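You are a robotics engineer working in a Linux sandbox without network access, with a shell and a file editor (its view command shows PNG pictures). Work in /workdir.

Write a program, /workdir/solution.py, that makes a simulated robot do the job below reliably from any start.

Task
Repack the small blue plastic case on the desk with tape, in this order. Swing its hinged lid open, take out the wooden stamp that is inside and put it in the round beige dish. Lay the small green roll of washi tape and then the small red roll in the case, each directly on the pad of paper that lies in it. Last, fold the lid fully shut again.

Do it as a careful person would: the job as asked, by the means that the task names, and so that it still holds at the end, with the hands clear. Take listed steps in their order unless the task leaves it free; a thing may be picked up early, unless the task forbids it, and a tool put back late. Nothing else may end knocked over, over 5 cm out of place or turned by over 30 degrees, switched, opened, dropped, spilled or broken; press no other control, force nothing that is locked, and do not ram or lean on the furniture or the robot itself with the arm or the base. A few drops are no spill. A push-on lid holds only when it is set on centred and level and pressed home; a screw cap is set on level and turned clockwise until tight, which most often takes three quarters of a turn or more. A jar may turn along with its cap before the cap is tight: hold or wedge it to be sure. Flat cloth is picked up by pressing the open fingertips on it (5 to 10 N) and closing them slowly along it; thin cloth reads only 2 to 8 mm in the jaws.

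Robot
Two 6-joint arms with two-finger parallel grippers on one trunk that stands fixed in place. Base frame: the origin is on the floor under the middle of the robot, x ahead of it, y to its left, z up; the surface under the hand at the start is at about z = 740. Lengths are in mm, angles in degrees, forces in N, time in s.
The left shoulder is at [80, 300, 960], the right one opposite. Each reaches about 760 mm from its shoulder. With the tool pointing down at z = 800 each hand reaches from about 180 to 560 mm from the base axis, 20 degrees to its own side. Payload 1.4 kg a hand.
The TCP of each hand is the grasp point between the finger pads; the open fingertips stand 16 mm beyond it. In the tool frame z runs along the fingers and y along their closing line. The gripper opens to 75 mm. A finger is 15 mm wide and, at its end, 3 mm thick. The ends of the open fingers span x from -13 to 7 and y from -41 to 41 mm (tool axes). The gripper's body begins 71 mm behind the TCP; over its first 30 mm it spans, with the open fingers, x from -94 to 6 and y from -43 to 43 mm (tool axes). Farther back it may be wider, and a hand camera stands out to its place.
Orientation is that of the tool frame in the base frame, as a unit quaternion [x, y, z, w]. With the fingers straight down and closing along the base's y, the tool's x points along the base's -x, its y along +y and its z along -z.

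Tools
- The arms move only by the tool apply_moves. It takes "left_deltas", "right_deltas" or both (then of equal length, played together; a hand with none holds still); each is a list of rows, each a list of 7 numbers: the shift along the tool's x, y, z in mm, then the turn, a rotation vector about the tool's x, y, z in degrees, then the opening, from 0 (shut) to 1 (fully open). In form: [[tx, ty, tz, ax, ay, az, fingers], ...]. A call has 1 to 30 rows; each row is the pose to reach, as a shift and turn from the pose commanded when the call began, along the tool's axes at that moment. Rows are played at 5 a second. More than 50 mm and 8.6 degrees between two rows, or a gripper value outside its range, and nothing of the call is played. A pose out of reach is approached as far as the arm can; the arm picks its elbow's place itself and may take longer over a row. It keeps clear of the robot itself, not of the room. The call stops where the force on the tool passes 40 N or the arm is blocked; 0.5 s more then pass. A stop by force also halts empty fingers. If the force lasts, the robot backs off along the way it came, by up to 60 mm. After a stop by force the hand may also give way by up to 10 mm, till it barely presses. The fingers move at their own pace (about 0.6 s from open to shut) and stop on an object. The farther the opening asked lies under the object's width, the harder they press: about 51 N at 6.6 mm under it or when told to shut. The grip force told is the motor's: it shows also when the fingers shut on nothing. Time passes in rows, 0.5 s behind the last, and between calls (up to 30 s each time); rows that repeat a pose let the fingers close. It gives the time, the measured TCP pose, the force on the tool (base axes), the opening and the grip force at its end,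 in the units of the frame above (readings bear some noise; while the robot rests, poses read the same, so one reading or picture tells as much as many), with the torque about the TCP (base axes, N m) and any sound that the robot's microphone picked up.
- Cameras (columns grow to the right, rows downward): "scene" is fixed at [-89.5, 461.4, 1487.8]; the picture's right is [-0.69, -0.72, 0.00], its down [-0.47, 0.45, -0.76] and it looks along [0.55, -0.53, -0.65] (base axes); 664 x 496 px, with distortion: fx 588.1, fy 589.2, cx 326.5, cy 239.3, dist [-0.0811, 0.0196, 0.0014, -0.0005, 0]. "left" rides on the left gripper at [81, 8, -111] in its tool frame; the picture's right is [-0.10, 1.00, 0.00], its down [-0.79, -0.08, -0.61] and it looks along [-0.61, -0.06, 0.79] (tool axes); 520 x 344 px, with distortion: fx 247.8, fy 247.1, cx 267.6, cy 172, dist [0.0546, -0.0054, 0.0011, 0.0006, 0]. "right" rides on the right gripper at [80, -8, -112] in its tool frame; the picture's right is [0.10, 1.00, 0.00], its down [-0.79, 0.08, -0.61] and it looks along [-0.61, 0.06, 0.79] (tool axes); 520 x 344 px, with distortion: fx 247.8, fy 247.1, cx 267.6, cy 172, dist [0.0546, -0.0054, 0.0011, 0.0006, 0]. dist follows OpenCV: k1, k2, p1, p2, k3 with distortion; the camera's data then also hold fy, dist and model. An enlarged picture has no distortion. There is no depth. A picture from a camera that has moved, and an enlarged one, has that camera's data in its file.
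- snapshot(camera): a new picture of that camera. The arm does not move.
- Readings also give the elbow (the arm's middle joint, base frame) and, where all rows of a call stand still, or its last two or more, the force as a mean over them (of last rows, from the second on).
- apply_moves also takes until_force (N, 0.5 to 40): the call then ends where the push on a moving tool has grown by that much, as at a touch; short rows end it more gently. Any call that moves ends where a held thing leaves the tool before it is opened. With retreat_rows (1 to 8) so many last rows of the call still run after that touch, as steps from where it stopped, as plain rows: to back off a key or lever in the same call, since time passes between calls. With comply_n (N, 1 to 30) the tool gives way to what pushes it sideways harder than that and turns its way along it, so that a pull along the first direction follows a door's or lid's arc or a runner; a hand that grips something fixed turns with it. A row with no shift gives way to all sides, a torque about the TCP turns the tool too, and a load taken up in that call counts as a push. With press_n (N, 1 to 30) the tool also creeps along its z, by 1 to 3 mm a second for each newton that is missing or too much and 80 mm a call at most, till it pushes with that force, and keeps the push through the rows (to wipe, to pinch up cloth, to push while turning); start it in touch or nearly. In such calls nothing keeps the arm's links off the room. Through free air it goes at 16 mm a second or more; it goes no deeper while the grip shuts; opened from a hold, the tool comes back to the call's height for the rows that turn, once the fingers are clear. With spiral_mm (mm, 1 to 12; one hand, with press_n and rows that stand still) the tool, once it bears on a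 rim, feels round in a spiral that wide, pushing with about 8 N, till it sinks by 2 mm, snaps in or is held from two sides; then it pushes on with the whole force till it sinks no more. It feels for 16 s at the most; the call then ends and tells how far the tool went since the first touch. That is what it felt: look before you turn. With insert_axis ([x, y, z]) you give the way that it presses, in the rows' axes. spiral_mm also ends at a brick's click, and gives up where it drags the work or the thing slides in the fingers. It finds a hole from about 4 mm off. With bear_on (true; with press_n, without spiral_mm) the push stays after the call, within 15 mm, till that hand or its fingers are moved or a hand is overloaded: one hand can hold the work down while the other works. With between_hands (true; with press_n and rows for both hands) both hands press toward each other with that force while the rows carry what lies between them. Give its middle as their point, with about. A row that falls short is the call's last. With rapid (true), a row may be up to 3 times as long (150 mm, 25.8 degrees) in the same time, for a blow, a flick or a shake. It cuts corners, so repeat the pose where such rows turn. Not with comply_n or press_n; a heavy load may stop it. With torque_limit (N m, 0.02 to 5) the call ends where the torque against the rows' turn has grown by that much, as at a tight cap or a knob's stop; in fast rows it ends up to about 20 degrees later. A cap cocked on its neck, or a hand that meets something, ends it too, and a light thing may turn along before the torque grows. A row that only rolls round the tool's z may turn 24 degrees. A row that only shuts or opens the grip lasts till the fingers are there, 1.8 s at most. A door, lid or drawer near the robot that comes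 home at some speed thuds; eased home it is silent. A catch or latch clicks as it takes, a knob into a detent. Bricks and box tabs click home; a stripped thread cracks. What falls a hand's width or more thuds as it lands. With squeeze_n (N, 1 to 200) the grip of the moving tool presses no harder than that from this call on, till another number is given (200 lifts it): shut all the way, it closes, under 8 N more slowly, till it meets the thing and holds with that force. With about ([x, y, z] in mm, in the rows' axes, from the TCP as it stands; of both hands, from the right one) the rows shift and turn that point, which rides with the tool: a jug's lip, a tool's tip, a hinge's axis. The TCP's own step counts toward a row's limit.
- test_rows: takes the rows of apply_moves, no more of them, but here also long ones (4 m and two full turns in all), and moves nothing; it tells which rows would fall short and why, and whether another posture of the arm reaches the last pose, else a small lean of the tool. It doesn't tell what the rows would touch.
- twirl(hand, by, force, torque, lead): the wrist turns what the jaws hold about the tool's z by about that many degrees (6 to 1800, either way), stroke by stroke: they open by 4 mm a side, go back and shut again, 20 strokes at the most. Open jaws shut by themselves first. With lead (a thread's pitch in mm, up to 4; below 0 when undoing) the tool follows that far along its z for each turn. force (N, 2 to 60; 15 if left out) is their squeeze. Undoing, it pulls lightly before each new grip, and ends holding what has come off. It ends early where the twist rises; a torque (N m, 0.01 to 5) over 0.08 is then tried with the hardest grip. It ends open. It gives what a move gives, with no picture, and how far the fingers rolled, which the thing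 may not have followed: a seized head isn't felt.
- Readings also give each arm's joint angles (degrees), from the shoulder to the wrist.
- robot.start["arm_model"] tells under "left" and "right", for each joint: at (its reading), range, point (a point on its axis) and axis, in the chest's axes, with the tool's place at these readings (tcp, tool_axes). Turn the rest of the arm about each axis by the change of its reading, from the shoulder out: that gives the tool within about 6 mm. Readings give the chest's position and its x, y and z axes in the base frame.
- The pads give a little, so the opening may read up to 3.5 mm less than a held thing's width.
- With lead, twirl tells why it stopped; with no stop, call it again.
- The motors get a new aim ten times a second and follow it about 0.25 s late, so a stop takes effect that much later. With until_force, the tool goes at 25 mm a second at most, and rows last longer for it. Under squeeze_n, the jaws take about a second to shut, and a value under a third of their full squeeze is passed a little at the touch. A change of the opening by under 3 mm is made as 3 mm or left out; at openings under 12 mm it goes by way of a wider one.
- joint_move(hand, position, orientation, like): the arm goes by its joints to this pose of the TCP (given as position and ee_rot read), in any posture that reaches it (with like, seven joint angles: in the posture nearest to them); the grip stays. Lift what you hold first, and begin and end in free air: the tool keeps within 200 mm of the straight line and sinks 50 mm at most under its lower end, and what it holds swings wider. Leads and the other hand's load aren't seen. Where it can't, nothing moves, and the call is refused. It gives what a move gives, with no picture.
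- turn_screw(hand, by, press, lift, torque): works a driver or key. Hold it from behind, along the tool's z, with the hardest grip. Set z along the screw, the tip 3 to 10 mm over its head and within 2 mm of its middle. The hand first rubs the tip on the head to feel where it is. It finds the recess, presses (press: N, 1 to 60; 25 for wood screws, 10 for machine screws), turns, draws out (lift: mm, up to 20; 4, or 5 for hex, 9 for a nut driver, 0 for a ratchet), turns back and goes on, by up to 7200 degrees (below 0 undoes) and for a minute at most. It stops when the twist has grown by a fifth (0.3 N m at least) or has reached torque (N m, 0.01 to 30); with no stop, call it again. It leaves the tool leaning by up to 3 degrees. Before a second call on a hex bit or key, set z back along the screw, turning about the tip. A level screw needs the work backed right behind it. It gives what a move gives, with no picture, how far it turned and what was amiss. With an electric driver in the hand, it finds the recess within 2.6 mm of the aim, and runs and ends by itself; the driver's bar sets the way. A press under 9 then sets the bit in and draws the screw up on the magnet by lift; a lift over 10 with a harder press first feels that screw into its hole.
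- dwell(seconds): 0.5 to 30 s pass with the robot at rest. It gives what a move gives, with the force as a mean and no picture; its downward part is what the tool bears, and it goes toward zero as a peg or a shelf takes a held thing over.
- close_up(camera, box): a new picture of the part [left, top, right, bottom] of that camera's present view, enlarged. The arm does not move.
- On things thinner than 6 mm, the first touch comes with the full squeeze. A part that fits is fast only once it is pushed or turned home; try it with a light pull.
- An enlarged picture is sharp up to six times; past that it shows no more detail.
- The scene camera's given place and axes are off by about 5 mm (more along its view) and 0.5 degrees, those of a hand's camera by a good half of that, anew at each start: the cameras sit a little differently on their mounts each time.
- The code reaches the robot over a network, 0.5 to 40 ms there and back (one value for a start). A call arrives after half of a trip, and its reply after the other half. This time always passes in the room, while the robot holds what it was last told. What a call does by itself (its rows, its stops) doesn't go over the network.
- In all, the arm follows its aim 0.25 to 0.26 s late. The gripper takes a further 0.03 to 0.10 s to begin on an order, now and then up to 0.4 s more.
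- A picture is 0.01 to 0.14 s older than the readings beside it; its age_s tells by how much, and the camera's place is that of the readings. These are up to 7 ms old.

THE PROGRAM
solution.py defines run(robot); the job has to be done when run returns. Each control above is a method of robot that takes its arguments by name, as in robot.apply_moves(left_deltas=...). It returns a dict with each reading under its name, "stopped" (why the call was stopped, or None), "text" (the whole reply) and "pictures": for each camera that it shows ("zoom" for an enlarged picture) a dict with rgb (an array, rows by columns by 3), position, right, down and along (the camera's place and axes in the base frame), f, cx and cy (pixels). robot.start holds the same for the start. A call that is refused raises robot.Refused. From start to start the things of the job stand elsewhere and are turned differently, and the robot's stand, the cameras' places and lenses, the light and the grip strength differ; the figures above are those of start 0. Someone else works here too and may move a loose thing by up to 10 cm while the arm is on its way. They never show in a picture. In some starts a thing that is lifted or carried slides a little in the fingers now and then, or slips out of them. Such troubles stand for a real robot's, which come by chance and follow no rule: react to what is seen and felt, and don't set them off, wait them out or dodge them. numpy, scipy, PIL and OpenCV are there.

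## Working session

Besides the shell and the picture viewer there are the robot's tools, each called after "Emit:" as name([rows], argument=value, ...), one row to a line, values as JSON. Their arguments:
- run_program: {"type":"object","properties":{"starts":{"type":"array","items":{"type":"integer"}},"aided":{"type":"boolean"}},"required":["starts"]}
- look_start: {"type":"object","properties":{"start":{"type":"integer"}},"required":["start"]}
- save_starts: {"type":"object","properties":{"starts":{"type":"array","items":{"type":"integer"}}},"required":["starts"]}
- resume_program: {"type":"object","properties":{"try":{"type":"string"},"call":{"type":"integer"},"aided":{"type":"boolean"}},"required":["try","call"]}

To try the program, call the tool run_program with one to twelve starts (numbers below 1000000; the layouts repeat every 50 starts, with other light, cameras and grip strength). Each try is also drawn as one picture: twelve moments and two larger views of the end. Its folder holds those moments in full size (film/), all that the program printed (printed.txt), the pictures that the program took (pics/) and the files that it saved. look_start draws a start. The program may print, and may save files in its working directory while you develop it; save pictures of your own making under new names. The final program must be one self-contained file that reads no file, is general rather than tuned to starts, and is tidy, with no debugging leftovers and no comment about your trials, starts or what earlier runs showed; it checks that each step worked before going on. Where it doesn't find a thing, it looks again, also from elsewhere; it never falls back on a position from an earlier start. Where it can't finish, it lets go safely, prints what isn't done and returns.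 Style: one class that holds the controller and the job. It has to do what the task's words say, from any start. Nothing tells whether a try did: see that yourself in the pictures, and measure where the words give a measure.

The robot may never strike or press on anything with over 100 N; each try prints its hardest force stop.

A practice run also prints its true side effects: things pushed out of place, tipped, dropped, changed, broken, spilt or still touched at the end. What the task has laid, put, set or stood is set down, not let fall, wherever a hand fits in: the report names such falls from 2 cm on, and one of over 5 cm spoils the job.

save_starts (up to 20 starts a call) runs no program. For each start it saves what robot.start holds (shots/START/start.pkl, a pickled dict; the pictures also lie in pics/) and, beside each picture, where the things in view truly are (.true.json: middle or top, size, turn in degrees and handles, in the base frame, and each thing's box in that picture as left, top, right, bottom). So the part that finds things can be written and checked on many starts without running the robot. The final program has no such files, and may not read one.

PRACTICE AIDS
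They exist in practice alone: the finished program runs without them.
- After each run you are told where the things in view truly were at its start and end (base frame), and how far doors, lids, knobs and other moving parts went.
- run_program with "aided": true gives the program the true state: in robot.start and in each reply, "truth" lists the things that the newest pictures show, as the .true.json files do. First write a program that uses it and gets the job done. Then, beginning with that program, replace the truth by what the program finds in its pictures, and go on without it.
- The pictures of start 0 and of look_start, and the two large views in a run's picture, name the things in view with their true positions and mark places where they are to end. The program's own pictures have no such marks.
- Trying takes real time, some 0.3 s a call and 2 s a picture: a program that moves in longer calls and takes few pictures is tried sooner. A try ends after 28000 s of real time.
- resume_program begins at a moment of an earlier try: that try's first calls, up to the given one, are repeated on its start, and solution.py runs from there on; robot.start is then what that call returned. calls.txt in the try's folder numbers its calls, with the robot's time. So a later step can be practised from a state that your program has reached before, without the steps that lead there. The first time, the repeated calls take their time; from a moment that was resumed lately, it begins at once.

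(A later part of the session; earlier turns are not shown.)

```bash
cd /workdir && wc -l src/*.py && cat src/job.py
```

```text
   835 src/core.py
   446 src/core_old.py
    85 src/dev.py
    38 src/faults.py
    21 src/faults2.py
    18 src/faults3.py
   556 src/job.py
    46 src/s1.py
    93 src/s2.py
     4 src/tail.py
  2142 total

    # --------------------------------------------------------------------------------------------------- getting around

    @staticmethod
    def hand_outline(width, roll):
        """Points in the tool frame: over the jaws with the space between them, and over the rest of hand and wrist."""
        def filled(*parts):
            return np.vstack([(part + (part[:, None] - part) * share).reshape(-1, 3)
                              for part in parts for share in (0.125, 0.25, 0.375, 0.5)])

        finger = np.array([[-5, 3, 16], [6, 3, 16], [0, 32, -58], [-86, 32, -58]]) + [0, width / 2, 0]
        body = block((-94, 6), (-43, 43), (-71, -101))
        wrist = block((-97, 35), (-32, 32), (-134, -200)) @ turn(z=-roll).T + [-43.5, 0, 0]
        camera = np.array([[x, y, z] for x, z in ((98, -98), (64, -124), (114, -119), (80, -145)) for y in (-30, 30)])
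        return filled(np.vstack([finger, finger * [1, -1, 1]])), filled(body, wrist, camera)

    def room(self, aim, roll):
        """How far a hand at this aim and wrist roll keeps from the things that it isn't meant for."""
        def distance(beyond):
            return np.linalg.norm(np.maximum(beyond, 0), axis=1) + np.minimum(beyond.max(1), 0)

        def gap(spots, low, high):
            return distance(np.maximum(np.subtract(low, spots), spots - high)).min()

        jaws, others = self.hand_outline(aim.width, roll)
        points = (np.vstack([TCP, jaws, others]) - aim.point) @ aim.axes.T + aim.at
        case = self.belief("case")
        body = (points - case[:3]) @ turn(z=case[3])
        lid = (body - HINGE) @ turn(y=case[5]) + HINGE

        # Below the case's rim, all of the jaws have to keep to the TCP's side of its wall.
        outside = distance(np.abs(body[:, :2]) - [69, 79])
        across = np.where(np.arange(len(points)) <= len(jaws), outside * np.sign(outside[0]), np.abs(outside))
        gaps = [distance(np.c_[across - 1, body[:, 2] - 56]).min(), points[:, 0].min() - STAND]

        # The hands come from the front, so they would get behind the upright lid only through it.
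        gaps.append(gap(lid, (-78, -80, 56), (70, 80, 300)))
        for name in self.known & {"dish", *ROLLS} - self.handled:
            (radius, _, height), near = SHAPES[name].max(0), points - self.belief(name)[:3]
            if np.hypot(*near[0, :2]) > radius - 3:
                gaps.append(distance(np.c_[np.hypot(*near.T[:2]) - radius, near[:, 2] - height]).min())
        return min(gaps + [gap(points - self.anchor[:3], low, high) for low, high in CLUTTER.values()])

    def approach(self, hand, spot, pitches, width, headings, shorts, like=None, least=BRUSH):
        """The aim in easy reach that leaves most room, on one of these headings and so far short of a spot.

        The later pitches count only while the earlier ones leave little room. It keeps near an aim that it is like.
        """
        shoulder = self.chest[0] + self.chest[1] @ self.robot.start["arm_model"][hand]["point"][0]
        bearing = np.degrees(np.arctan2(spot[1] - shoulder[1], spot[0] - shoulder[0]))
        options = []
        for pitch in pitches:
            for heading, short in product(headings, shorts):
                aim = Aim(spot - turn(z=heading) @ [short, 0, 0], facing(heading, pitch), width, TCP)
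                if like and np.linalg.norm(turn_between(like.axes, aim.axes)) > 25:
                    continue
                angles, leeway = self.posture(hand, aim)
                room = self.room(aim, angles[5])
                if room > least and leeway > 0:
                    detour = 0.03 * abs(heading - bearing) + 0.05 * short
                    options.append((min(room, 22) + 3 * min(room, 0) + 2 * min(leeway, 8) - detour, room, aim))
            if any(room > 9 for _, room, _ in options):
                break
        if not options:
            raise RuntimeError("there is no room to reach in")
        return max(options, key=lambda option: option[0])[2]

    @staticmethod
    def above(aim, back, up):
        """An aim drawn back along the fingers and raised."""
        return aim._replace(at=aim.at - back * aim.axes[:, 2] + [0, 0, up])

    def holds(self, hand):
        return self.held is not None and self.held.hand == hand and abs(self.now[hand + "_width"] - self.held.girth) < 5

    def travel(self, hand, aim):
        """Go to an aim at a safe height and by a lane in front of the lid. Empty jaws open once they are clear."""
        at, axes = self.where(hand, TCP)
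        end, width = aim.at - aim.axes @ aim.point, 0 if self.holds(hand) else aim.width or OPEN
        clear = CLEAR + (max(np.linalg.norm(self.held.foot) - 24, 0) if self.holds(hand) else 0)
        level, lane = max(clear, end[2]), max(self.belief("case")[0] - 40, NEAR)
        path = [Aim([*at[:2], max(at[2], clear)], axes, None, TCP)]
        if abs(at[1] - end[1]) > 60 or np.linalg.norm(turn_between(axes, aim.axes)) > 30:
            path += [Aim([np.clip(at[0], NEAR, lane), at[1], max(at[2], level)], axes, None, TCP),
                     Aim([np.clip(end[0], NEAR, lane), end[1], level], aim.axes, width, TCP)]
        path += [Aim([*end[:2], level], aim.axes, width, TCP), Aim(end, aim.axes, width, TCP)]
        self.go(**{hand: path}, step=25, rest=2)

    def park(self, hand):
        """Take a hand out of the way, to its own side of the case."""
        x, y, z = self.anchor[:3] + [-70, 265 * SIDE[hand], 170]
        self.travel(hand, Aim(np.array([max(x, NEAR), y, z]), facing(0, 12)))

    # ------------------------------------------------------------------------------------------- the case and its catch

    @staticmethod
    def clamp(*stages):
        """Paths on which the inner pads of both hands' lower fingers act as one wide gripper.

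        A stage: the middle between the pads, heading, pitch, gap to the case, squeeze and lift (N a hand).
        """
        paths = {hand: [] for hand in HANDS}
        for middle, yaw, pitch, gap, squeeze, lift in stages:
            for hand, side in SIDE.items():
                spin = turn(z=yaw)
                axes = spin @ turn(y=-pitch) @ turn(x=-45 * side) @ facing(0, 5)
                paths[hand].append(Aim(middle + spin @ [0, side * (80 + gap), 0], axes, OPEN,
                                       TIP + [0, side * OPEN / 2, 0], spin @ [0, -side * squeeze, lift]))
        return paths

    def measure_case(self):
        """Look at the case with both hands from where they are, or with every camera. Whether both hands saw it."""
        for _ in range(2):
            places = [self.belief("case") for hand in HANDS if self.see(hand, "case")]
            if len(places) < 2 or apart(*places) < 12:
                break
            for hand in HANDS:
                self.doubt(hand, [1.5] * 6)
        if not places and not self.spy("case"):
            raise RuntimeError("the case is not to be seen")
        return len(places) == 2

    def take_case(self, grip, pitch):
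        """Bring both hands beside the case, measure it and clamp it at this point of its own frame."""
        for _ in range(4):
            middle, yaw = self.on_case(grip), self.belief("case")[3]
            aloof = turn(z=yaw) @ ([0, 0, 20] if self.case_stands() else [-30, 0, 55])
            self.go(**self.clamp((middle + aloof, yaw, 0, 45, 0, 0)), rest=2)
            if self.measure_case() and np.linalg.norm(self.on_case(grip) - middle) < 20:
                break
        middle, yaw = self.on_case(grip), self.belief("case")[3]
        self.go(**self.clamp((middle + [0, 0, 15], yaw, pitch, 14, 0, 0), (middle, yaw, pitch, 9, 0, 0)), step=15)
        self.settle(*HANDS)
        self.go(**self.clamp((middle, yaw, pitch, 0, 0, 0)), step=4, rest=0)
        self.go(**self.clamp((middle, yaw, pitch, 0, SQUEEZE, 0)), step=10)
        return middle, yaw

    def carry_case(self, stages):
        """Move the clamped case through stages of middle, heading, pitch and lift; it swivels between the pads."""
        self.move(**self.clamp(*[(at, yaw, pitch, 0, SQUEEZE, lift) for at, yaw, pitch, lift in stages]), step=7)

    def leave_case(self, middle, yaw, pitch, away):
        stages = [(middle + [0, 0, 3], yaw, pitch, 0, 0, 0), (middle + [0, 0, 12], yaw, pitch, 15, 0, 0),
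                  (middle + away, yaw, 0, 45, 0, 0)]
        for _ in range(3):
            if self.move(**self.clamp(*stages), step=12, rest=2):
                break

    def stand_case(self):
        """Lift the case by its front end, so that it swivels about its rear edge, and stand it on its back."""
        middle, yaw = self.take_case([-44, 0, 24], 8)
        if self.home is None:
            self.home = self.belief("case")
        spot, spin = np.array([max(self.anchor[0] - 70, NEAR - 10), middle[1], DESK + 115]), turn(z=yaw)
        self.carry_case([(middle + spin @ [-6, 0, 46], yaw, 5, 0.7), (middle + spin @ [-16, 0, 81], yaw, 0, 0.7),
                         (spot + [-15, 0, 20], 0, -8, 1.3), (spot + [-15, 0, 3], 0, -10, 0), (spot, 0, -10, -1)])
        self.leave_case(spot, 0, -10, [0, 0, 20])
        self.adopt("case", [spot[0] - 94, spot[1], DESK, 0, 90, 0])
        self.measure_case()

    def pry(self, foot, push):
        """Press one fingertip on the standing case's top and spread the other against the lid's tab."""
        hand = self.choose_hand()
        side, width = SIDE[hand], 47 - foot

        def aim(height, spread=0, force=(0, 0, 0), place=foot):
            spin = turn(z=self.belief("case")[3])
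            axes = spin @ turn(y=-np.degrees(3.6 / (width + 3))) @ facing(-90 * side, 0)
            return Aim(self.on_case([-70 - height, 0, place]), axes, width + spread,
                       TIP - [0, side * ((width + spread) / 2 + 3), 0], spin @ force)

        beside = Aim(self.on_case([-125, 110 * side, 30]), facing(-90 * side, 30))
        self.go(**{hand: [beside, aim(45, 40, place=5)]}, rest=2)
        self.see(hand, "case")
        self.go(**{hand: aim(16)}, step=15, rest=2)
        self.see(hand, "case")
        self.go(**{hand: aim(11)}, step=15)
        self.settle(hand, within=1.3)
        self.go(**{hand: aim(0)}, step=4, rest=0)

        jacobian = self.chain(hand, self.joints[hand])[2][:3]
        give = 1000 * jacobian @ (jacobian / STIFFNESS).T
        hardest = min(PRESS + 3, PRESS_REACH / np.linalg.norm(give @ [push / 25, 0, -1]))
        if self.move(**{hand: [aim(0, 0, [0, 0, -12]), aim(0, 0, [push / 2, 0, -20])]}, step=12, rest=2):
            force = [push, 0, -min(hardest, 20 * PRESS / max(self.now[hand + "_force"][2], 10))]
            for spread in (0, 3, 6, 9, 12):
                if not self.move(**{hand: aim(0, spread, force)}):
                    break

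        spread = self.width[hand] - width
        self.move(**{hand: [aim(0, spread), aim(15, spread), aim(45, 40, place=5)]}, step=15, rest=2)
        self.doubt("case", [3, 3, 0, 2])
        self.see(hand, "case")
        self.go(**{hand: beside._replace(at=self.on_case([-125, 140 * side, 30]))})

    def lay_case(self):
        """Carry the standing case back to its place, land its rear edge and lower it about that edge."""
        middle, yaw = self.take_case([-44, 0, 36], -10)
        place = self.home.copy()
        place[0] = np.clip(FAR, place[0] - 30, place[0] - 5)
        stages = [(middle + [0, 0, 18], yaw, -10, 1.3)]
        for x, z, pitch, lift in ((28, 130, 25, 1.3), (12, 120, 25, 0.5), (-12, 116, 22, 0), (-38, 108, 16, 0),
                                  (-60, 95, 8, 0), (-72, 78, 0, 0.3), (-64, 55, 0, 0.6), (-41, 38, 0, 0)):
            stages.append((self.on_case([x, 0, z], place), place[3], pitch, lift))
        self.carry_case(stages)
        self.leave_case(stages[-1][0], place[3], 0, turn(z=place[3]) @ [-30, 0, 45])
        self.adopt("case", [*place[:4], 0, self.belief("case")[5]])
        self.measure_case()

    def release_catch(self):
        """Go on from how the case is seen to lie, till it is flat on the desk with its lid off the catch."""
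        self.tilts = (0, 90)
        for _ in range(12):
            to_pry = self.lid_is_caught() and self.pries
            if self.case_stands() and to_pry:
                self.pry(*self.pries.pop(0))
            elif self.case_stands():
                self.lay_case()
            elif to_pry:
                self.stand_case()
            else:
                break
        if self.case_stands() or self.lid_is_caught():
            raise RuntimeError("the lid's catch does not let go")
        self.tilts = (0,)

    # ---------------------------------------------------------------------------------------------------------- the lid

    def choose_hand(self):
        """Give the hand on whose side the case lies, and take the other one out of its way."""
        hand, other = HANDS if self.belief("case")[1] >= 0 else HANDS[::-1]
        self.park(other)
        return hand

    def cage(self, hand, angle, width=30):
        """The aim with the lid's tab loosely between the open jaws, at this angle of the lid."""
        pose = np.r_[self.belief("case")[:5], angle]
        slope, lean, depth = (np.interp(angle, (20, 75, WIDE), values)
                              for values in ((48, 55, 66), (5, 35, 40), (-76, -72, -69)))
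        axes = turn(z=pose[3]) @ turn(y=slope - 90) @ facing(-90 * SIDE[hand], lean)
        return Aim(self.on_case([depth, 0, 57.5], pose, True), axes, width, TCP)

    def swing(self, hand, start, end):
        angles = np.linspace(start, end, int(abs(end - start) / 8) + 2)[1:]
        self.go(**{hand: [self.cage(hand, angle) for angle in angles]}, step=11)

    def over_lid(self, hand, width):
        """The aim from which a hand comes to the upright lid's edge."""
        return Aim(self.on_case([-30, 15 * SIDE[hand], 225]), facing(-40 * SIDE[hand], 20), width)

    def look_in(self, hand):
        """Look down on the case from in front of where its lid rises. Whether the lid is off the case's mouth."""
        side = SIDE[hand]
        for _ in range(3):
            case = self.belief("case")
            self.travel(hand, Aim(self.on_case([-55, 25 * side, 135]), facing(case[3] - 25 * side, 14)))
            if self.see(hand, "case") and apart(self.belief("case"), case) < 25:
                return self.colours(self.picture)[1]["case"][self.patch(hand, self.on_case(MOUTH))].mean() < 0.8
            self.spy("case")
        raise RuntimeError("the case is not to be seen")

    def raise_lid(self, hand):
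        """Lift the tab on one finger, swing the lid wide and leave it upright, where it stays."""
        axes, finger = self.cage(hand, 0).axes, TIP - [0, 25 * SIDE[hand], 0]
        self.go(**{hand: [Aim(self.on_case([-100, 40 * SIDE[hand], 115]), axes, 60),
                          Aim(self.on_case([-84, 0, 68]), axes, 60)]}, rest=2)
        self.see(hand, "case")
        if self.lid_is_caught():
            raise RuntimeError("the lid's catch has taken again")
        axes = self.cage(hand, 0).axes
        self.go(**{hand: Aim(self.on_case([-83, 0, 43]), axes, 50, finger)}, step=15)
        self.settle(hand)
        self.go(**{hand: [Aim(self.on_case([-70, 0, z]), axes, 50, finger) for z in (43, 70)]}, step=4, rest=0)
        self.go(**{hand: self.cage(hand, 22)}, step=8, rest=0)
        self.swing(hand, 22, WIDE)
        self.swing(hand, WIDE, UPRIGHT - 1)
        loose = self.cage(hand, UPRIGHT + 1, 56)
        self.go(**{hand: [loose, self.above(loose, 45, 0)]}, step=8)
        self.go(**{hand: self.over_lid(hand, OPEN)})
        self.adopt_lid(UPRIGHT)

    def open_lid(self):
        self.release_catch()
        hand = self.choose_hand()
        if not self.lid_is_up():
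            self.raise_lid(hand)
        if not self.look_in(hand):
            self.adopt_lid(AJAR)
            raise RuntimeError("the lid did not stay up")
        self.park(hand)

    def lower_lid(self, hand):
        """Lead the lid down by its tab till it rests on the catch."""
        angle = self.belief("case")[5]
        loose = self.cage(hand, angle, 56)
        self.go(**{hand: [self.over_lid(hand, 56), self.above(loose, 45, 0)]})
        self.go(**{hand: loose}, step=8)
        self.go(**{hand: self.cage(hand, angle)})
        self.swing(hand, angle, 14)
        low = self.cage(hand, 6, 38)
        self.go(**{hand: [low, self.above(low, 35, 0)]}, step=6)
        self.adopt_lid(AJAR)

    def press_lid(self, hand):
        """Press on the lid's front, harder by steps, till the catch clicks."""
        def aim(height, force=0.0):
            return Aim(self.on_case([-56, 0, height]), facing(self.belief("case")[3] - 25 * SIDE[hand], 10), 20,
                       force=np.array([0, 0, -force]))

        self.go(**{hand: aim(95)}, rest=2)
        self.see(hand, "case")
        self.go(**{hand: aim(62)}, step=6, rest=0)
        for force in (6, 11, 16, 21, 25):
            if not self.move(**{hand: aim(60, force)}, step=12, rest=2) or "click" in self.now["text"]:
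                break
        self.move(**{hand: [aim(62), aim(90)]}, step=15)

    def shut_lid(self):
        hand = self.choose_hand()
        self.doubt("case", [2, 2, 0, 1, 0, 3 * self.lid_is_up()])
        if self.look_in(hand):
            self.lower_lid(hand)
            if self.look_in(hand):
                self.adopt_lid(UPRIGHT)
                raise RuntimeError("the lid did not come down")
        elif self.lid_is_up():
            self.adopt_lid(AJAR)
        self.press_lid(hand)
        self.go(**self.clamp((self.on_case([-74, 0, 85]), self.belief("case")[3], 0, 45, 0, 0)), rest=2)
        if not self.measure_case() or not self.lid_is_caught():
            raise RuntimeError("the lid's catch has not taken")

    # ---------------------------------------------------------------------------------------------- the stamp and rolls

    def watch(self, hand, spot, height=95, pitch=20):
        """Turn a hand's camera on a spot of the desk."""
        headings, shorts = np.arange(-60, 61, 15), (15, 40, 80, 130, 200, 280)
        self.travel(hand, self.approach(hand, np.r_[spot[:2], DESK + height], [pitch], OPEN, headings, shorts))

    def sight(self, hand, name):
        """Measure a thing from close by; where it isn't as believed, search the desk for it from several places."""
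        vantages = list(VANTAGES)
        if name == "stamp" and name not in self.known | self.handled:
            self.adopt(name, [*self.on_case([30, 0, PAD]), 0, 0])
        elif name not in self.known:
            self.spy(name)
        for _ in range(2 * len(VANTAGES) + 3):
            if name in self.known:
                believed = self.belief(name)
                if self.in_case(name):
                    self.look_in(hand)
                else:
                    self.watch(hand, believed)
                if not self.see(hand, name):
                    self.known.discard(name)
                elif apart(self.belief(name), believed) < 40:
                    return
            elif vantages:
                x, y, pitch = vantages.pop(0)
                self.watch(hand, self.anchor[:2] + [x, y * SIDE[hand]], 170, pitch)
                if not self.see(hand, name) and not self.spy(name) and name == "stamp":
                    self.look_in(hand)
                    self.see(hand, name)
        raise RuntimeError(f"the {NAMES[name]} is not to be seen")

    def is_still_there(self, hand, name):
        """Whether a new picture shows a thing where it was believed to be."""
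        believed = self.belief(name)
        return self.see(hand, name) and apart(self.belief(name), believed) <= 15

    def grasp(self, hand, name, like=None):
        """The aim at which the open jaws stand round a thing; the stamp is best taken along its yaw."""
        pose, corners = self.belief(name), np.vstack(self.solids(name, self.state))
        if name in ROLLS:
            width, headings = (60, np.arange(-30, 51, 10)) if self.in_case(name) else (70, np.arange(-90, 101, 10))
            return self.approach(hand, pose[:3] + [0, 0, 18], PITCHES, width, headings, [5], like)
        spot = pose[:3] + [0, 0, 0.8 * np.ptp(corners[:, 2])]
        headings = (pose[3] + [0, 180, -90, 90] + 180) % 360 - 180
        pitches = PITCHES[::-1] if self.is_tipped(name) else PITCHES
        for least, heading in product((-3, BRUSH), headings[np.abs(headings) < 105]):
            width = min(np.ptp(corners @ turn(z=heading)[:, 1]) + 20, 66)
            with suppress(RuntimeError):
                return self.approach(hand, spot, pitches, width, [heading], [4], like, least)
        raise RuntimeError("there is no room to take the stamp")

    def pick(self, hand, name):
        """Grip a thing and note how it lies in the hand. If nothing hides it, it is seen again on the way down."""
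        if name == "stamp" or not self.in_case(name):
            self.sight(hand, name)
        in_view = name not in self.handled if name == "stamp" else not self.in_case(name)
        aim = self.grasp(hand, name)
        self.travel(hand, self.above(aim, 25, 45 if self.in_case(name) else 15))
        for back, up in ((12, 18), (0, 12)):
            if in_view and not self.is_still_there(hand, name):
                raise RuntimeError(f"the {NAMES[name]} is no longer where it was")
            aim = self.grasp(hand, name, aim)
            self.go(**{hand: self.above(aim, back, up)}, step=12, rest=2)
        self.settle(hand)
        self.go(**{hand: aim}, step=5)
        self.grip(hand, 0, squeeze_n=GRIP)
        self.handled.add(name)
        (at, axes), girth = self.where(hand, TCP), self.now[hand + "_width"]
        corners = np.vstack(self.solids(name, self.state))
        if not -6 < girth - np.ptp(corners @ aim.axes[:, 1]) < 3:
            self.grip(hand, aim.width)
            raise RuntimeError(f"the jaws missed the {NAMES[name]}")
        self.held = Held(hand, girth, (self.belief(name)[:3] - at) @ axes * [1, 0, 1], (corners - at) @ axes, aim,
                         round(np.degrees(np.arccos(-aim.axes[2, 2]))), 0.55 * np.ptp(corners[:, 2]))

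    def place_on_pad(self, name):
        """Where a roll is to lie: in its own berth, or farther from the other roll if that lies too near."""
        spot, other = self.on_case(BERTHS[name]), ROLLS[1 - ROLLS.index(name)]
        if self.in_case(other):
            away = (spot - self.belief(other)[:3]) * [1, 1, 0]
            spot += away * max(0.0, 57 / np.linalg.norm(away) - 1)
        return spot

    def berth(self, hand, name):
        """The aim at which the held thing rests in its place."""
        if name == "stamp":
            spot, width, headings = self.belief("dish")[:3] + [0, 0, 5], self.held.girth + 12, np.arange(-60, 61, 10)
        else:
            spot, width, headings = self.place_on_pad(name), 56, self.belief("case")[3] + np.arange(-10, 31, 10)
        aim = self.approach(hand, spot + [0, 0, 19], [self.held.pitch], width, headings, [5])
        return aim._replace(at=spot - aim.axes @ self.held.foot)

    def put(self, hand, aim):
        """Set the held thing down at an aim and take the hand back to where it came from.

        A touch too high up calls for a new look. If it recurs, the thing has slid in the jaws and is resting.
        """
        if not self.holds(hand):
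            raise RuntimeError("the jaws have lost what they held")
        back = Aim(*self.where(hand, TCP), None, TCP)
        self.go(**{hand: self.above(aim, 0, 20)._replace(width=None)}, step=12)
        self.settle(hand, tries=2)
        for height, push in ((12, 0), (6, 0), (0, 1.0)):
            lower = self.above(aim, 0, height)._replace(width=None, force=np.array([0, 0, -push]))
            self.go(**{hand: lower}, step=4, rest=2)
            if self.where(hand, aim.point)[0][2] - lower.at[2] > 6:
                break
        if self.where(hand, aim.point)[0][2] - aim.at[2] > self.held.slack:
            self.held = self.held._replace(slack=self.held.slack + 5)
            raise RuntimeError("something is in the way of setting down")
        self.held = None
        self.grip(hand, aim.width)
        self.go(**{hand: self.above(aim, 5, 25)}, step=8, rest=0)
        self.go(**{hand: back}, step=20)

    def turn_stamp(self, hand):
        """Stand the held stamp on the pad on its far edge, so far over that it settles on its next face."""
        spot, yaw = self.on_case([-16, 26, PAD]), self.belief("case")[3] - 93
        aim = self.approach(hand, spot + [0, 0, 55], OVER, self.held.girth + 14, [yaw], [0])
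        self.travel(hand, Aim(spot + [0, 0, 85], facing(yaw, 20), None, TCP))
        self.put(hand, aim._replace(at=spot - [0, 0, (self.held.corners @ aim.axes[2]).min()]))
        self.adopt("stamp", [*spot, yaw, 0])

    def is_stowed(self, hand, name):
        """Look whether the stamp's wood or sole shows in the dish, or a roll lies in its place on the pad."""
        if name == "stamp":
            self.sight(hand, "dish")
            hue, dish = self.colours(self.picture)[0]["hue"], self.belief("dish")[:3]
            inner, whole = (self.patch(hand, dish + corners) for corners in (prism(36, 36, 36, (35,)), SHAPES["dish"]))
            tint = hue[inner] - np.median(hue[whole & ~inner])
            return (np.abs(tint - 17) < 9).mean() > 0.12 or (np.abs(tint + 17) < 7).mean() > 0.2
        self.look_in(hand)
        return self.see_in_case(hand, name) and apart(self.belief(name), self.place_on_pad(name)) < 12

    def stow(self, hand, name):
        """Take the stamp to the dish or a roll to the pad."""
        if not self.holds(hand):
            self.held = None
            if name in self.handled and self.is_stowed(hand, name):
                self.park(hand)
                return
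            if name == "stamp" and name not in self.handled:
                self.sight(hand, "dish")
            self.pick(hand, name)
        for _ in range(5):
            if self.is_tipped(name):
                self.turn_stamp(hand)
                self.pick(hand, name)
        self.travel(hand, self.above(self.berth(hand, name), 15, 55))
        if not self.is_still_there(hand, "dish" if name == "stamp" else "case"):
            if name == "stamp":
                self.sight(hand, "dish")
            else:
                self.look_in(hand)
            self.travel(hand, self.above(self.berth(hand, name), 15, 55))
        self.put(hand, self.berth(hand, name))
        if not self.is_stowed(hand, name):
            raise RuntimeError(f"the {NAMES[name]} does not lie in its place")
        self.park(hand)

    # ---------------------------------------------------------------------------------------------------------- the job

    def survey(self):
        """Find the case; each hand's looks at it from two sides also tell how far that arm is off its readings."""
        headings = [25, 50]
        while not self.spy("case"):
            if not headings:
                raise RuntimeError("the case is not to be seen")
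            heading = headings.pop(0)
            self.go(**{hand: Aim(self.where(hand, TCP)[0], facing(-heading * side, 15), OPEN, TCP)
                       for hand, side in SIDE.items()}, rest=2)
        self.anchor = self.belief("case")
        for name in ("dish", *ROLLS):
            self.spy(name)
        for hand, side in SIDE.items():
            yaw = self.belief("case")[3]
            for at, axes in (([-105, 55 * side, 120], facing(yaw - 15 * side, 25)),
                             ([-70, 125 * side, 110], turn(z=yaw) @ turn(x=-45 * side) @ facing(0, 5))):
                self.go(**{hand: Aim(self.on_case(at), axes, OPEN)}, rest=2)
                self.see(hand, "case")
        self.anchor = self.belief("case")

    def back_off(self):
        """Raise the hands that are low, with their jaws as they are."""
        for hand in HANDS:
            at, axes = self.where(hand, TCP)
            self.move(**{hand: Aim([*at[:2], max(at[2], CLEAR)], axes, None, TCP)}, step=12, rest=2)

    def withdraw(self):
        """Put what is still in a hand back where it was taken, and take the hands out of the way."""
        for hand in HANDS:
            if self.holds(hand):
                self.travel(hand, self.above(self.held.source, 15, 55))
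                self.put(hand, self.held.source)
            if self.anchor is not None:
                self.park(hand)

    def attempt(self, words, step):
        """Try a step again after each setback, going on from what is then seen and felt."""
        for _ in range(TRIES):
            try:
                step()
                return True
            except (RuntimeError, ValueError, cv2.error) as setback:
                print(f"Trying to {words}: {setback}")
                with suppress(RuntimeError):
                    self.back_off()
        return False

    def run(self):
        steps = [("find the case", self.survey),
                 ("open the lid", self.open_lid),
                 ("put the stamp in the dish", lambda: self.stow("left", "stamp")),
                 ("lay the green roll in the case", lambda: self.stow("right", "green")),
                 ("lay the red roll in the case", lambda: self.stow("right", "red")),
                 ("shut the lid", self.shut_lid)]
        while steps and self.attempt(*steps[0]):
            del steps[0]
        undone = [words for words, _ in steps]
        if not self.attempt("clear the hands", self.withdraw):
            undone.append("clear the hands")
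        print("Not done: " + "; ".join(undone) if undone else "The case is repacked and shut.")
```

```bash
cd /workdir && sed -n 1,420p src/core.py
```

```text
"""Repack the blue case: open its lid, put the stamp in the dish, lay in the green and the red roll, shut the lid.

The lid's catch holds more than the case weighs, and the lid covers all of the case's top. So both hands stand the case
on its back, where one finger holds it down while the other pushes the lid's tab off the catch, and lay it down again.

The joints are soft and their readings are off. One estimate holds the poses of the things along with the errors of
the arms and cameras, and each outline that is fitted to a picture improves all of them. Forces are exerted by
commanding the joints beyond a contact.

Lengths are in mm, angles in degrees and forces in N. The case's frame has its origin under the middle of its floor,
x toward the hinge and z up. Its pose is x, y, z, yaw, tilt onto its back and lid angle; a thing's is x, y, z, yaw,
and the stamp's ends with the number of the way it lies.
"""
from collections import namedtuple
from contextlib import suppress
from itertools import product

import cv2
import numpy as np
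from scipy.ndimage import binary_fill_holes, gaussian_filter, map_coordinates
from scipy.optimize import least_squares
from scipy.spatial.transform import Rotation


def turn(x=0.0, y=0.0, z=0.0):
    """Rotation matrix of a rotation vector."""
    return cv2.Rodrigues(np.radians([x, y, z], dtype=float))[0]


def turn_between(start, end):
    """Rotation vector that takes one set of axes to another."""
    return Rotation.from_matrix(end @ start.T).as_rotvec(degrees=True)


def facing(yaw, pitch):
    """Tool axes with the fingers down, swung by pitch toward the heading yaw."""
    return turn(z=yaw) @ turn(y=-pitch) @ np.diag([-1.0, 1.0, -1.0])


def apart(one, other):
    """Distance of two places, seen from above."""
    return np.linalg.norm(np.subtract(one[:2], other[:2]))


def block(xs, ys, zs):
    """All points with these coordinates."""
    return np.array(list(product(xs, ys, zs)), float)


def prism(a, b, radius, zs, steps=5):
    """Corners of an upright prism over a rounded rectangle of half sides a and b."""
    ring = [(sx * (a - radius + radius * np.cos(t)), sy * (b - radius + radius * np.sin(t)))
            for sx in (1, -1) for sy in (1, -1) for t in np.linspace(0, np.pi / 2, steps)]
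    return np.array([[x, y, z] for x, y in ring for z in zs])


# The robot.
HANDS = ("left", "right")
SIDE = {"left": 1, "right": -1}
JOINTS = [0, 1, 3, 4, 5, 6]                                 # the readings that belong to joints which move
STIFFNESS = np.array([80.0, 80.0, 80.0, 10.0, 10.0, 10.0])  # N m per radian
DEAD_BAND = np.array([0.2, 0.7, 0.48, 0.33, 0.35, 0.3])     # by which friction keeps a joint behind its command
LINK_FLEX = 0.12                                            # unread bend of a link, as a share of its joint's
TCP, TIP = np.zeros(3), np.array([0.0, 0.0, 16.0])
OPEN = 75
STAND, NEAR, FAR = 175.0, 360.0, 480.0                      # x of the robot's front and of the ends of easy reach

# The desk: its height, the hands' height when they travel, and boxes round the case's place that hold other things.
DESK = 740.0
CLEAR = DESK + 100
CLUTTER = {"shelf": ((152, -999, 95), (999, 999, 999)), "shelf's leg": ((155, -394, -99), (180, -370, 999)),
           "pen cups": ((150, -5, -99), (999, 999, 999)), "basket": ((-12, 303, -99), (999, 999, 155)),
           "grey box": ((-42, -999, -99), (999, -524, 999)), "side table": ((-999, -999, -99), (999, -620, 999))}
# Places to search from, ahead of the case's place and to a hand's side of it, with the fingers' pitch.
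VANTAGES = ((-10, 250, 20), (-55, 250, -6), (40, 170, 20), (30, 400, 20), (-55, 400, -6), (-55, 130, 0))

# The case, in its own frame.
BODY = prism(69.8, 79.7, 11.5, (0, 56))
FACES = [sign * (BODY - BODY.mean(0))[:, axis] > np.ptp(BODY[:, axis]) / 2 - 12
         for axis in range(3) for sign in (1, -1)]
LID = block((-69.5, 69.5), (-79.5, 79.5), (56, 59))
TAB = block((-78, -69.5), (-20, 20), (56, 59.5))
LABEL = block((-70.1,), (-45.8, 45.8), (15.4, 36.5))
MOUTH = block((-68, 68), (-78, 78), (56,))
HEEL, HINGE = np.array([70.0, 0.0, 0.0]), np.array([72.0, 0.0, 57.0])
PAD = 16.0
BERTHS = {"green": (-14, 25, PAD), "red": (25, -20, PAD)}
AJAR, UPRIGHT, WIDE = 2.6, 90.0, 106.0                      # the lid: resting on its catch, left standing, swung to

# The other things: their outlines, and their colours as hue, its tolerance, and least and most saturation.
ROLLS = ("green", "red")
NAMES = {"stamp": "stamp", "dish": "dish", "green": "green roll", "red": "red roll"}
ROLL, CORE = prism(24, 24, 24, (0, 15), 9), prism(17, 17, 17, (15,), 9)
WOOD = np.vstack([block((-22.5, 22.5), (-15.5, 15.5), (7.5, 27.5)) + sign * chamfer
                  for chamfer in 2.5 * np.eye(3) for sign in (1, -1)])
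SOLE = block((-22.5, 22.5), (-15.5, 15.5), (0, 5))
# The stamp on its sole, on an end, on a side and on its back; on an end or a side, its sole faces along its yaw.
LIES = (np.eye(3), turn(y=-90), turn(y=-90) @ turn(z=90), turn(y=180) @ turn(z=90))
SHAPES = {"green": ROLL, "red": ROLL, "stamp": WOOD,
          "dish": np.vstack([prism(38, 38, 38, (0,), 9), prism(48, 48, 48, (36,), 9)])}
HUES = {"case": (208, 22, 0.28, 1.0), "green": (122, 35, 0.22, 1.0), "red": (358, 14, 0.45, 1.0),
        "dish": (26, 13, 0.16, 0.65), "stamp": (35, 13, 0.2, 0.8), "sole": (8, 13, 0.35, 0.85)}
REACHES = (26, 14, 10, 6, 4, 3, 2)                          # pixels within which an outline seeks edges, step by step

# The handling.
SQUEEZE, GRIP = 8.0, 18.0                                   # on the case between both hands, on a thing in the jaws
PRESS, PRESS_REACH = 30.0, 92.0                             # on the standing case, and how far beyond it to command
PRIES = ((29, 2), (22, 4), (22, 5.5), (26, 5), (20, 6))     # where the pressing finger stands, and its forward push
PITCHES = (42, 46, 50)                                      # of the fingers on a thing: as a rule, and if cramped
OVER = (-15, -10, -5, 0, 5, 10)                             # and to turn a thing over, as far as the arm reaches
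BRUSH = -11                                                 # the least room in which a hand still slips past a thing
TRIES = 8

# The parts of the estimate, and how uncertain each is at first: joint and camera errors, then the things' poses.
ARM_ERRORS = [2.0] * 6 + [0.5] * 3 + [0.4] * 3
SPREADS = {"left": ARM_ERRORS, "right": ARM_ERRORS, "scene": [5] * 3 + [0.5] * 3,
           "case": [0] * 6, "dish": [0] * 4, "green": [0] * 4, "red": [0] * 4, "stamp": [0] * 5}

# A pose for a point of the tool, with the jaws' opening (None keeps it) and the force to exert there.
Aim = namedtuple("Aim", "at axes width point force", defaults=(None, TIP, np.zeros(3)))
# A thing in the jaws: their opening on it, its foot and corners in the tool frame, the aim and pitch at which it was
# taken, and by how much it may touch down too high.
Held = namedtuple("Held", "hand girth foot corners source pitch slack")


class Repacker:
    """Drives the arms, keeps track of the things and does the job. A setback is raised as a RuntimeError."""

    def __init__(self, robot):
        self.robot = robot
        start = robot.start
        self.chest = np.array(start["chest position"], float), np.array(start["chest axes"], float).T

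        # For each arm: joints as read, commanded and aimed at, the way they last turned, their trim, and the load.
        self.joints, self.sent, self.goal, self.way, self.trim, self.load = {}, {}, {}, {}, {}, {}
        self.width = {hand: min(OPEN, start[hand + "_width"]) for hand in HANDS}
        self.adrift = set()
        self.now = None
        self.take_reading(start)

        # The estimate with its covariance, and what the cameras need.
        spreads = np.concatenate(list(SPREADS.values()))
        ends = np.cumsum([len(spread) for spread in SPREADS.values()])
        self.slots = dict(zip(SPREADS, np.split(np.arange(len(spreads)), ends[:-1])))
        self.state, self.cover = np.zeros(len(spreads)), np.diag(np.square(spreads) + 1e-4)
        self.known = set()
        self.mount, self.told_mount, self.seen_at = {}, {}, {}
        self.picture = None

        # The job: where the case was found and where it is to end, how it may lie, and what has been handled.
        self.anchor = self.home = self.held = None
        self.tilts = (0,)
        self.pries = list(PRIES * 2)
        self.handled = set()

        for hand in HANDS:
            self.resync(hand)
            self.find_mount(hand)

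    # --------------------------------------------------------------------------------------------------------- the arms

    def chain(self, hand, angles):
        """TCP position, axes and Jacobian (m and rad) at these joint angles."""
        model = self.robot.start["arm_model"][hand]
        shift, spin = self.chest
        points, axes = [], []
        for joint, angle in zip(JOINTS, angles):
            axis, point = np.array(model["axis"][joint]), np.array(model["point"][joint])
            axis = axis / np.linalg.norm(axis)
            points.append(spin @ point + shift)
            axes.append(spin @ axis)
            step = turn(*axis * (angle - model["at"][joint]))
            shift, spin = spin @ (point - step @ point) + shift, spin @ step
        tcp, axes = spin @ np.array(model["tcp"]) + shift, np.array(axes)
        u, _, v = np.linalg.svd(np.array(model["tool_axes"]).T)
        return tcp, spin @ u @ v, np.vstack([np.cross(axes, tcp - np.array(points)).T / 1000, axes.T])

    def solve(self, hand, tcp, axes, angles):
        """Joint angles for a pose, starting from nearby ones."""
        for _ in range(25):
            at, spin, jacobian = self.chain(hand, angles)
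            miss = np.r_[(tcp - at) / 1000, np.radians(turn_between(spin, axes))]
            if np.abs(miss).max() < 2e-5:
                break
            step = np.degrees(np.linalg.solve(jacobian.T @ jacobian + 1e-5 * np.eye(6), jacobian.T @ miss))
            angles = angles + step / max(1.0, np.abs(step).max() / 20)
        return angles

    def ranges(self, hand):
        """The least and the greatest angles that the joints are told to take."""
        return np.array(self.robot.start["arm_model"][hand]["range"])[JOINTS].T + [[1.5], [-1.5]]

    def limits(self, hand):
        """The same as true angles, with the elbow kept bent."""
        return self.ranges(hand) + self.state[self.slots[hand][:6]] + np.outer([1, 0], [0, 0, 20, 0, 0, 0])

    def reach(self, hand, tcp, axes, angles):
        """Joint angles within the limits for a pose. Rather than miss the place, the tool leans."""
        def miss(trial):
            at, spin, _ = self.chain(hand, trial)
            return np.r_[tcp - at, 0.5 * turn_between(spin, axes)]

        limits, found = self.limits(hand), self.solve(hand, tcp, axes, angles)
        if (found == found.clip(*limits)).all():
            return found
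        return least_squares(miss, angles.clip(*limits), bounds=limits, max_nfev=25).x

    def posture(self, hand, aim):
        """Joint angles at an aim, and by how much they keep within their limits: below zero if it is out of reach."""
        model, tcp = self.robot.start["arm_model"][hand], aim.at - aim.axes @ aim.point
        angles = self.solve(hand, tcp, aim.axes, np.array(model["at"])[JOINTS])
        at, axes, _ = self.chain(hand, angles)
        if np.linalg.norm(at - tcp) + np.linalg.norm(turn_between(axes, aim.axes)) > 1:
            return angles, -99.0
        low, high = self.limits(hand)
        return angles, min((angles - low).min(), (high - angles).min())

    def take_reading(self, reply):
        self.now = reply
        for hand in HANDS:
            axes = Rotation.from_quat(reply[hand + "_ee_rot"]).as_matrix()
            rough = np.array(reply[hand + "_joint angles"])[JOINTS]
            self.joints[hand] = self.solve(hand, np.array(reply[hand + "_position"]), axes, rough)

    def resync(self, hand):
        """After a stop the robot aims at where the arm stands."""
        self.sent[hand], self.goal[hand] = self.joints[hand].copy(), None
        self.way[hand], self.trim[hand], self.load[hand] = np.zeros((3, 6))

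    def catch_up(self, *hands):
        """A stop in touch leaves the robot aiming beyond the hand; back in free air, the readings tell by how much."""
        for hand in hands:
            if hand in self.adrift and not self.load[hand].any():
                self.adrift.remove(hand)
                self.sent[hand] = self.joints[hand] + DEAD_BAND * self.way[hand]

    def true_joints(self, hand, state):
        return self.joints[hand] + state[self.slots[hand][:6]] - LINK_FLEX * (self.sent[hand] - self.joints[hand])

    def where(self, hand, point=TIP):
        """Where a point of the tool truly is, and the tool's axes."""
        tcp, axes, _ = self.chain(hand, self.true_joints(hand, self.state))
        return tcp + axes @ point, axes

    def command(self, hand, angles):
        """Joint command that holds the arm at these true angles under its load (N and N m at the TCP)."""
        bend = np.degrees(self.chain(hand, angles)[2].T @ self.load[hand] / STIFFNESS)
        lead = self.trim[hand] + DEAD_BAND * self.way[hand]
        return np.clip(angles - self.state[self.slots[hand][:6]] + (1 + LINK_FLEX) * bend + lead, *self.ranges(hand))

    def play(self, rows, **options):
        """Send rows of joint commands and openings, split so that they keep the robot's limits. False on a stop."""
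        hands = list(rows[0])
        poses, before = [], {hand: self.sent[hand] for hand in hands}
        for row in rows:
            count = 1
            for hand in hands:
                a, b = self.chain(hand, before[hand]), self.chain(hand, row[hand][0])
                count = max(count, int(np.ceil(np.linalg.norm(b[0] - a[0]) / 45)),
                            int(np.ceil(np.linalg.norm(turn_between(a[1], b[1])) / 7.5)))
            for part in np.arange(1, count + 1) / count:
                poses.append({hand: (before[hand] + (angles - before[hand]) * part, width)
                              for hand, (angles, width) in row.items()})
            before = {hand: row[hand][0] for hand in hands}
        for first in range(0, len(poses), 30):
            batch = poses[first:first + 30]
            deltas = {hand + "_deltas": [self.delta(hand, *pose[hand]) for pose in batch] for hand in hands}
            try:
                self.take_reading(self.robot.apply_moves(**deltas, **options))
            except self.robot.Refused as refusal:
                self.goal.update(dict.fromkeys(hands))
                raise RuntimeError(refusal) from refusal
            self.sent.update({hand: batch[-1][hand][0] for hand in hands})
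            if self.now["stopped"] or "out of reach" in self.now["text"]:
                for hand in HANDS if self.now["stopped"] else hands:
                    self.resync(hand)
                self.adrift.update(hands)
                return False
        return True

    def delta(self, hand, angles, width):
        """The robot's row for a joint command and an opening."""
        (origin, axes, _), (tcp, spin, _) = self.chain(hand, self.sent[hand]), self.chain(hand, angles)
        return np.r_[axes.T @ (tcp - origin), axes.T @ turn_between(axes, spin), width / OPEN].tolist()

    def move(self, step=35.0, rest=1, **paths):
        """Lead the named hands together through their aims, then rest for some rows. False if it was cut short."""
        paths = {hand: path if isinstance(path, list) else [path] for hand, path in paths.items()}
        angles = {hand: self.true_joints(hand, self.state) if self.goal[hand] is None else self.goal[hand]
                  for hand in paths}
        rows = []
        for aims in zip(*paths.values()):
            legs, count = {}, 1
            for hand, aim in zip(paths, aims):
                tcp, axes, _ = self.chain(hand, angles[hand])
                begin, twist = tcp + axes @ aim.point, turn_between(axes, aim.axes)
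                load = np.r_[aim.force, np.cross(aim.axes @ aim.point / 1000, aim.force)]
                legs[hand] = aim, begin, axes, twist, self.load[hand], load
                effort = 6 * np.linalg.norm(load[:3] - self.load[hand][:3])
                count = max(count, int(np.ceil((np.linalg.norm(aim.at - begin) + effort) / step)),
                            int(np.ceil(np.linalg.norm(twist) / 6)))
            for part in np.arange(1, count + 1) / count:
                row = {}
                for hand, (aim, begin, axes, twist, old, new) in legs.items():
                    spin = turn(*twist * part) @ axes
                    reached = self.reach(hand, begin + (aim.at - begin) * part - spin @ aim.point, spin, angles[hand])
                    self.way[hand] = np.clip(self.way[hand] + (reached - angles[hand]) / 0.3, -1, 1)
                    self.trim[hand] *= np.exp(-np.abs(reached - angles[hand]) / 3)
                    angles[hand], self.load[hand] = reached, old + (new - old) * part
                    if aim.width is not None:
                        self.width[hand] = aim.width
                    row[hand] = self.command(hand, reached), self.width[hand]
                rows.append(row)
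        self.goal.update(angles)
        arrived = self.play(rows + rows[-1:] * rest)
        if arrived and rest > 1:
            self.catch_up(*paths)
        return arrived

    def go(self, **how):
        """A move that has to arrive."""
        if not self.move(**how):
            raise RuntimeError(self.now["stopped"] or "a pose was out of reach")

    def settle(self, *hands, within=2.5, tries=3):
        """In free air, work off what joint friction and sag leave of the way to the last aim."""
        for _ in range(tries):
            row = {}
            for hand in hands:
                if self.goal[hand] is None:
                    continue
                tcp, axes, _ = self.chain(hand, self.goal[hand])
                short = np.linalg.norm(tcp + axes @ TIP - self.where(hand)[0])
                if short > 14:
                    raise RuntimeError("something holds the arm back")
                if short < within:
                    continue
                miss = self.goal[hand] - self.true_joints(hand, self.state)
                way = np.where(np.abs(miss) > 0.08, np.sign(miss), self.way[hand])
                self.trim[hand] += np.where(way * self.way[hand] > 0.5, 0.7, 0.1) * miss
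                self.way[hand] = way
                row[hand] = self.command(hand, self.goal[hand]), self.width[hand]
            if not row:
                break
            self.play([row, row])

    def grip(self, hand, width, **options):
        """Open or shut the jaws where they stand."""
        self.width[hand] = width
        self.play([{hand: (self.sent[hand], width)}] * 3, **options)

    # ----------------------------------------------------------------------------------------------------- the estimate

    def belief(self, name):
        return self.state[self.slots[name]].copy()

    def assume(self, name, pose, spread):
        """Set what is believed of a thing, unrelated to all that was seen before."""
        slot = self.slots[name]
        self.state[slot] = pose
        self.cover[slot, :] = self.cover[:, slot] = 0
        self.cover[slot, slot] = np.square(spread) + 1e-4
        self.known.add(name)

    def adopt(self, name, pose):
        """Believe a thing to be at about this pose."""
        if name == "case":
            self.assume(name, pose, [25, 25, 0.3, 10, 1.5 if pose[4] > 45 else 0, 4 if pose[5] > 45 else 0])
        else:
            self.assume(name, pose, [25, 25, 1, 20, 0] if name == "stamp" else [25, 25, 0.3, 0])

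    def adopt_lid(self, angle):
        self.adopt("case", [*self.belief("case")[:5], angle])

    def doubt(self, name, spread):
        """Make the first values of a part of the estimate less certain."""
        slot = self.slots[name][:len(spread)]
        self.cover[slot, slot] += np.square(spread)

    def case_stands(self):
        return self.belief("case")[4] > 45

    def lid_is_up(self):
        return self.belief("case")[5] > 45

    def lid_is_caught(self):
        return self.belief("case")[5] < AJAR / 2

    def is_tipped(self, name):
        return name == "stamp" and self.belief(name)[4] > 0.5

    def on_case(self, points, pose=None, lid=False):
        """Base coordinates of points of the case's body or lid."""
        pose = self.belief("case") if pose is None else pose
        points = np.array(points, float)
        if lid:
            points = (points - HINGE) @ turn(y=pose[5]).T + HINGE
        return ((points - HEEL) @ turn(y=pose[4]).T + HEEL) @ turn(z=pose[3]).T + pose[:3]

    def solids(self, name, state):
        """The convex parts of a thing, in base coordinates."""
        pose = state[self.slots[name]]
        if name == "case":
            return [self.on_case(LID, pose, True), self.on_case(BODY, pose), self.on_case(TAB, pose, True),
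                    self.on_case(LABEL, pose)]
        if name == "stamp":
            corners = np.vstack([WOOD, SOLE]) @ (turn(z=pose[3]) @ LIES[round(pose[4])]).T
            return np.split(corners + pose[:3] - [*corners.mean(0)[:2], corners[:, 2].min()], [len(WOOD)])
        return [SHAPES[name] + pose[:3]]

    def ground(self, name, spot):
        """Height of what a thing rests on at this place."""
        if "case" in self.known and name != "dish":
            case = self.belief("case")
            if (np.abs((spot[:2] - case[:2]) @ turn(z=case[3])[:2, :2]) < [70, 80]).all():
                return DESK + PAD
        return DESK

    def in_case(self, name):
        return name in self.known and self.ground(name, self.belief(name)) > DESK
```

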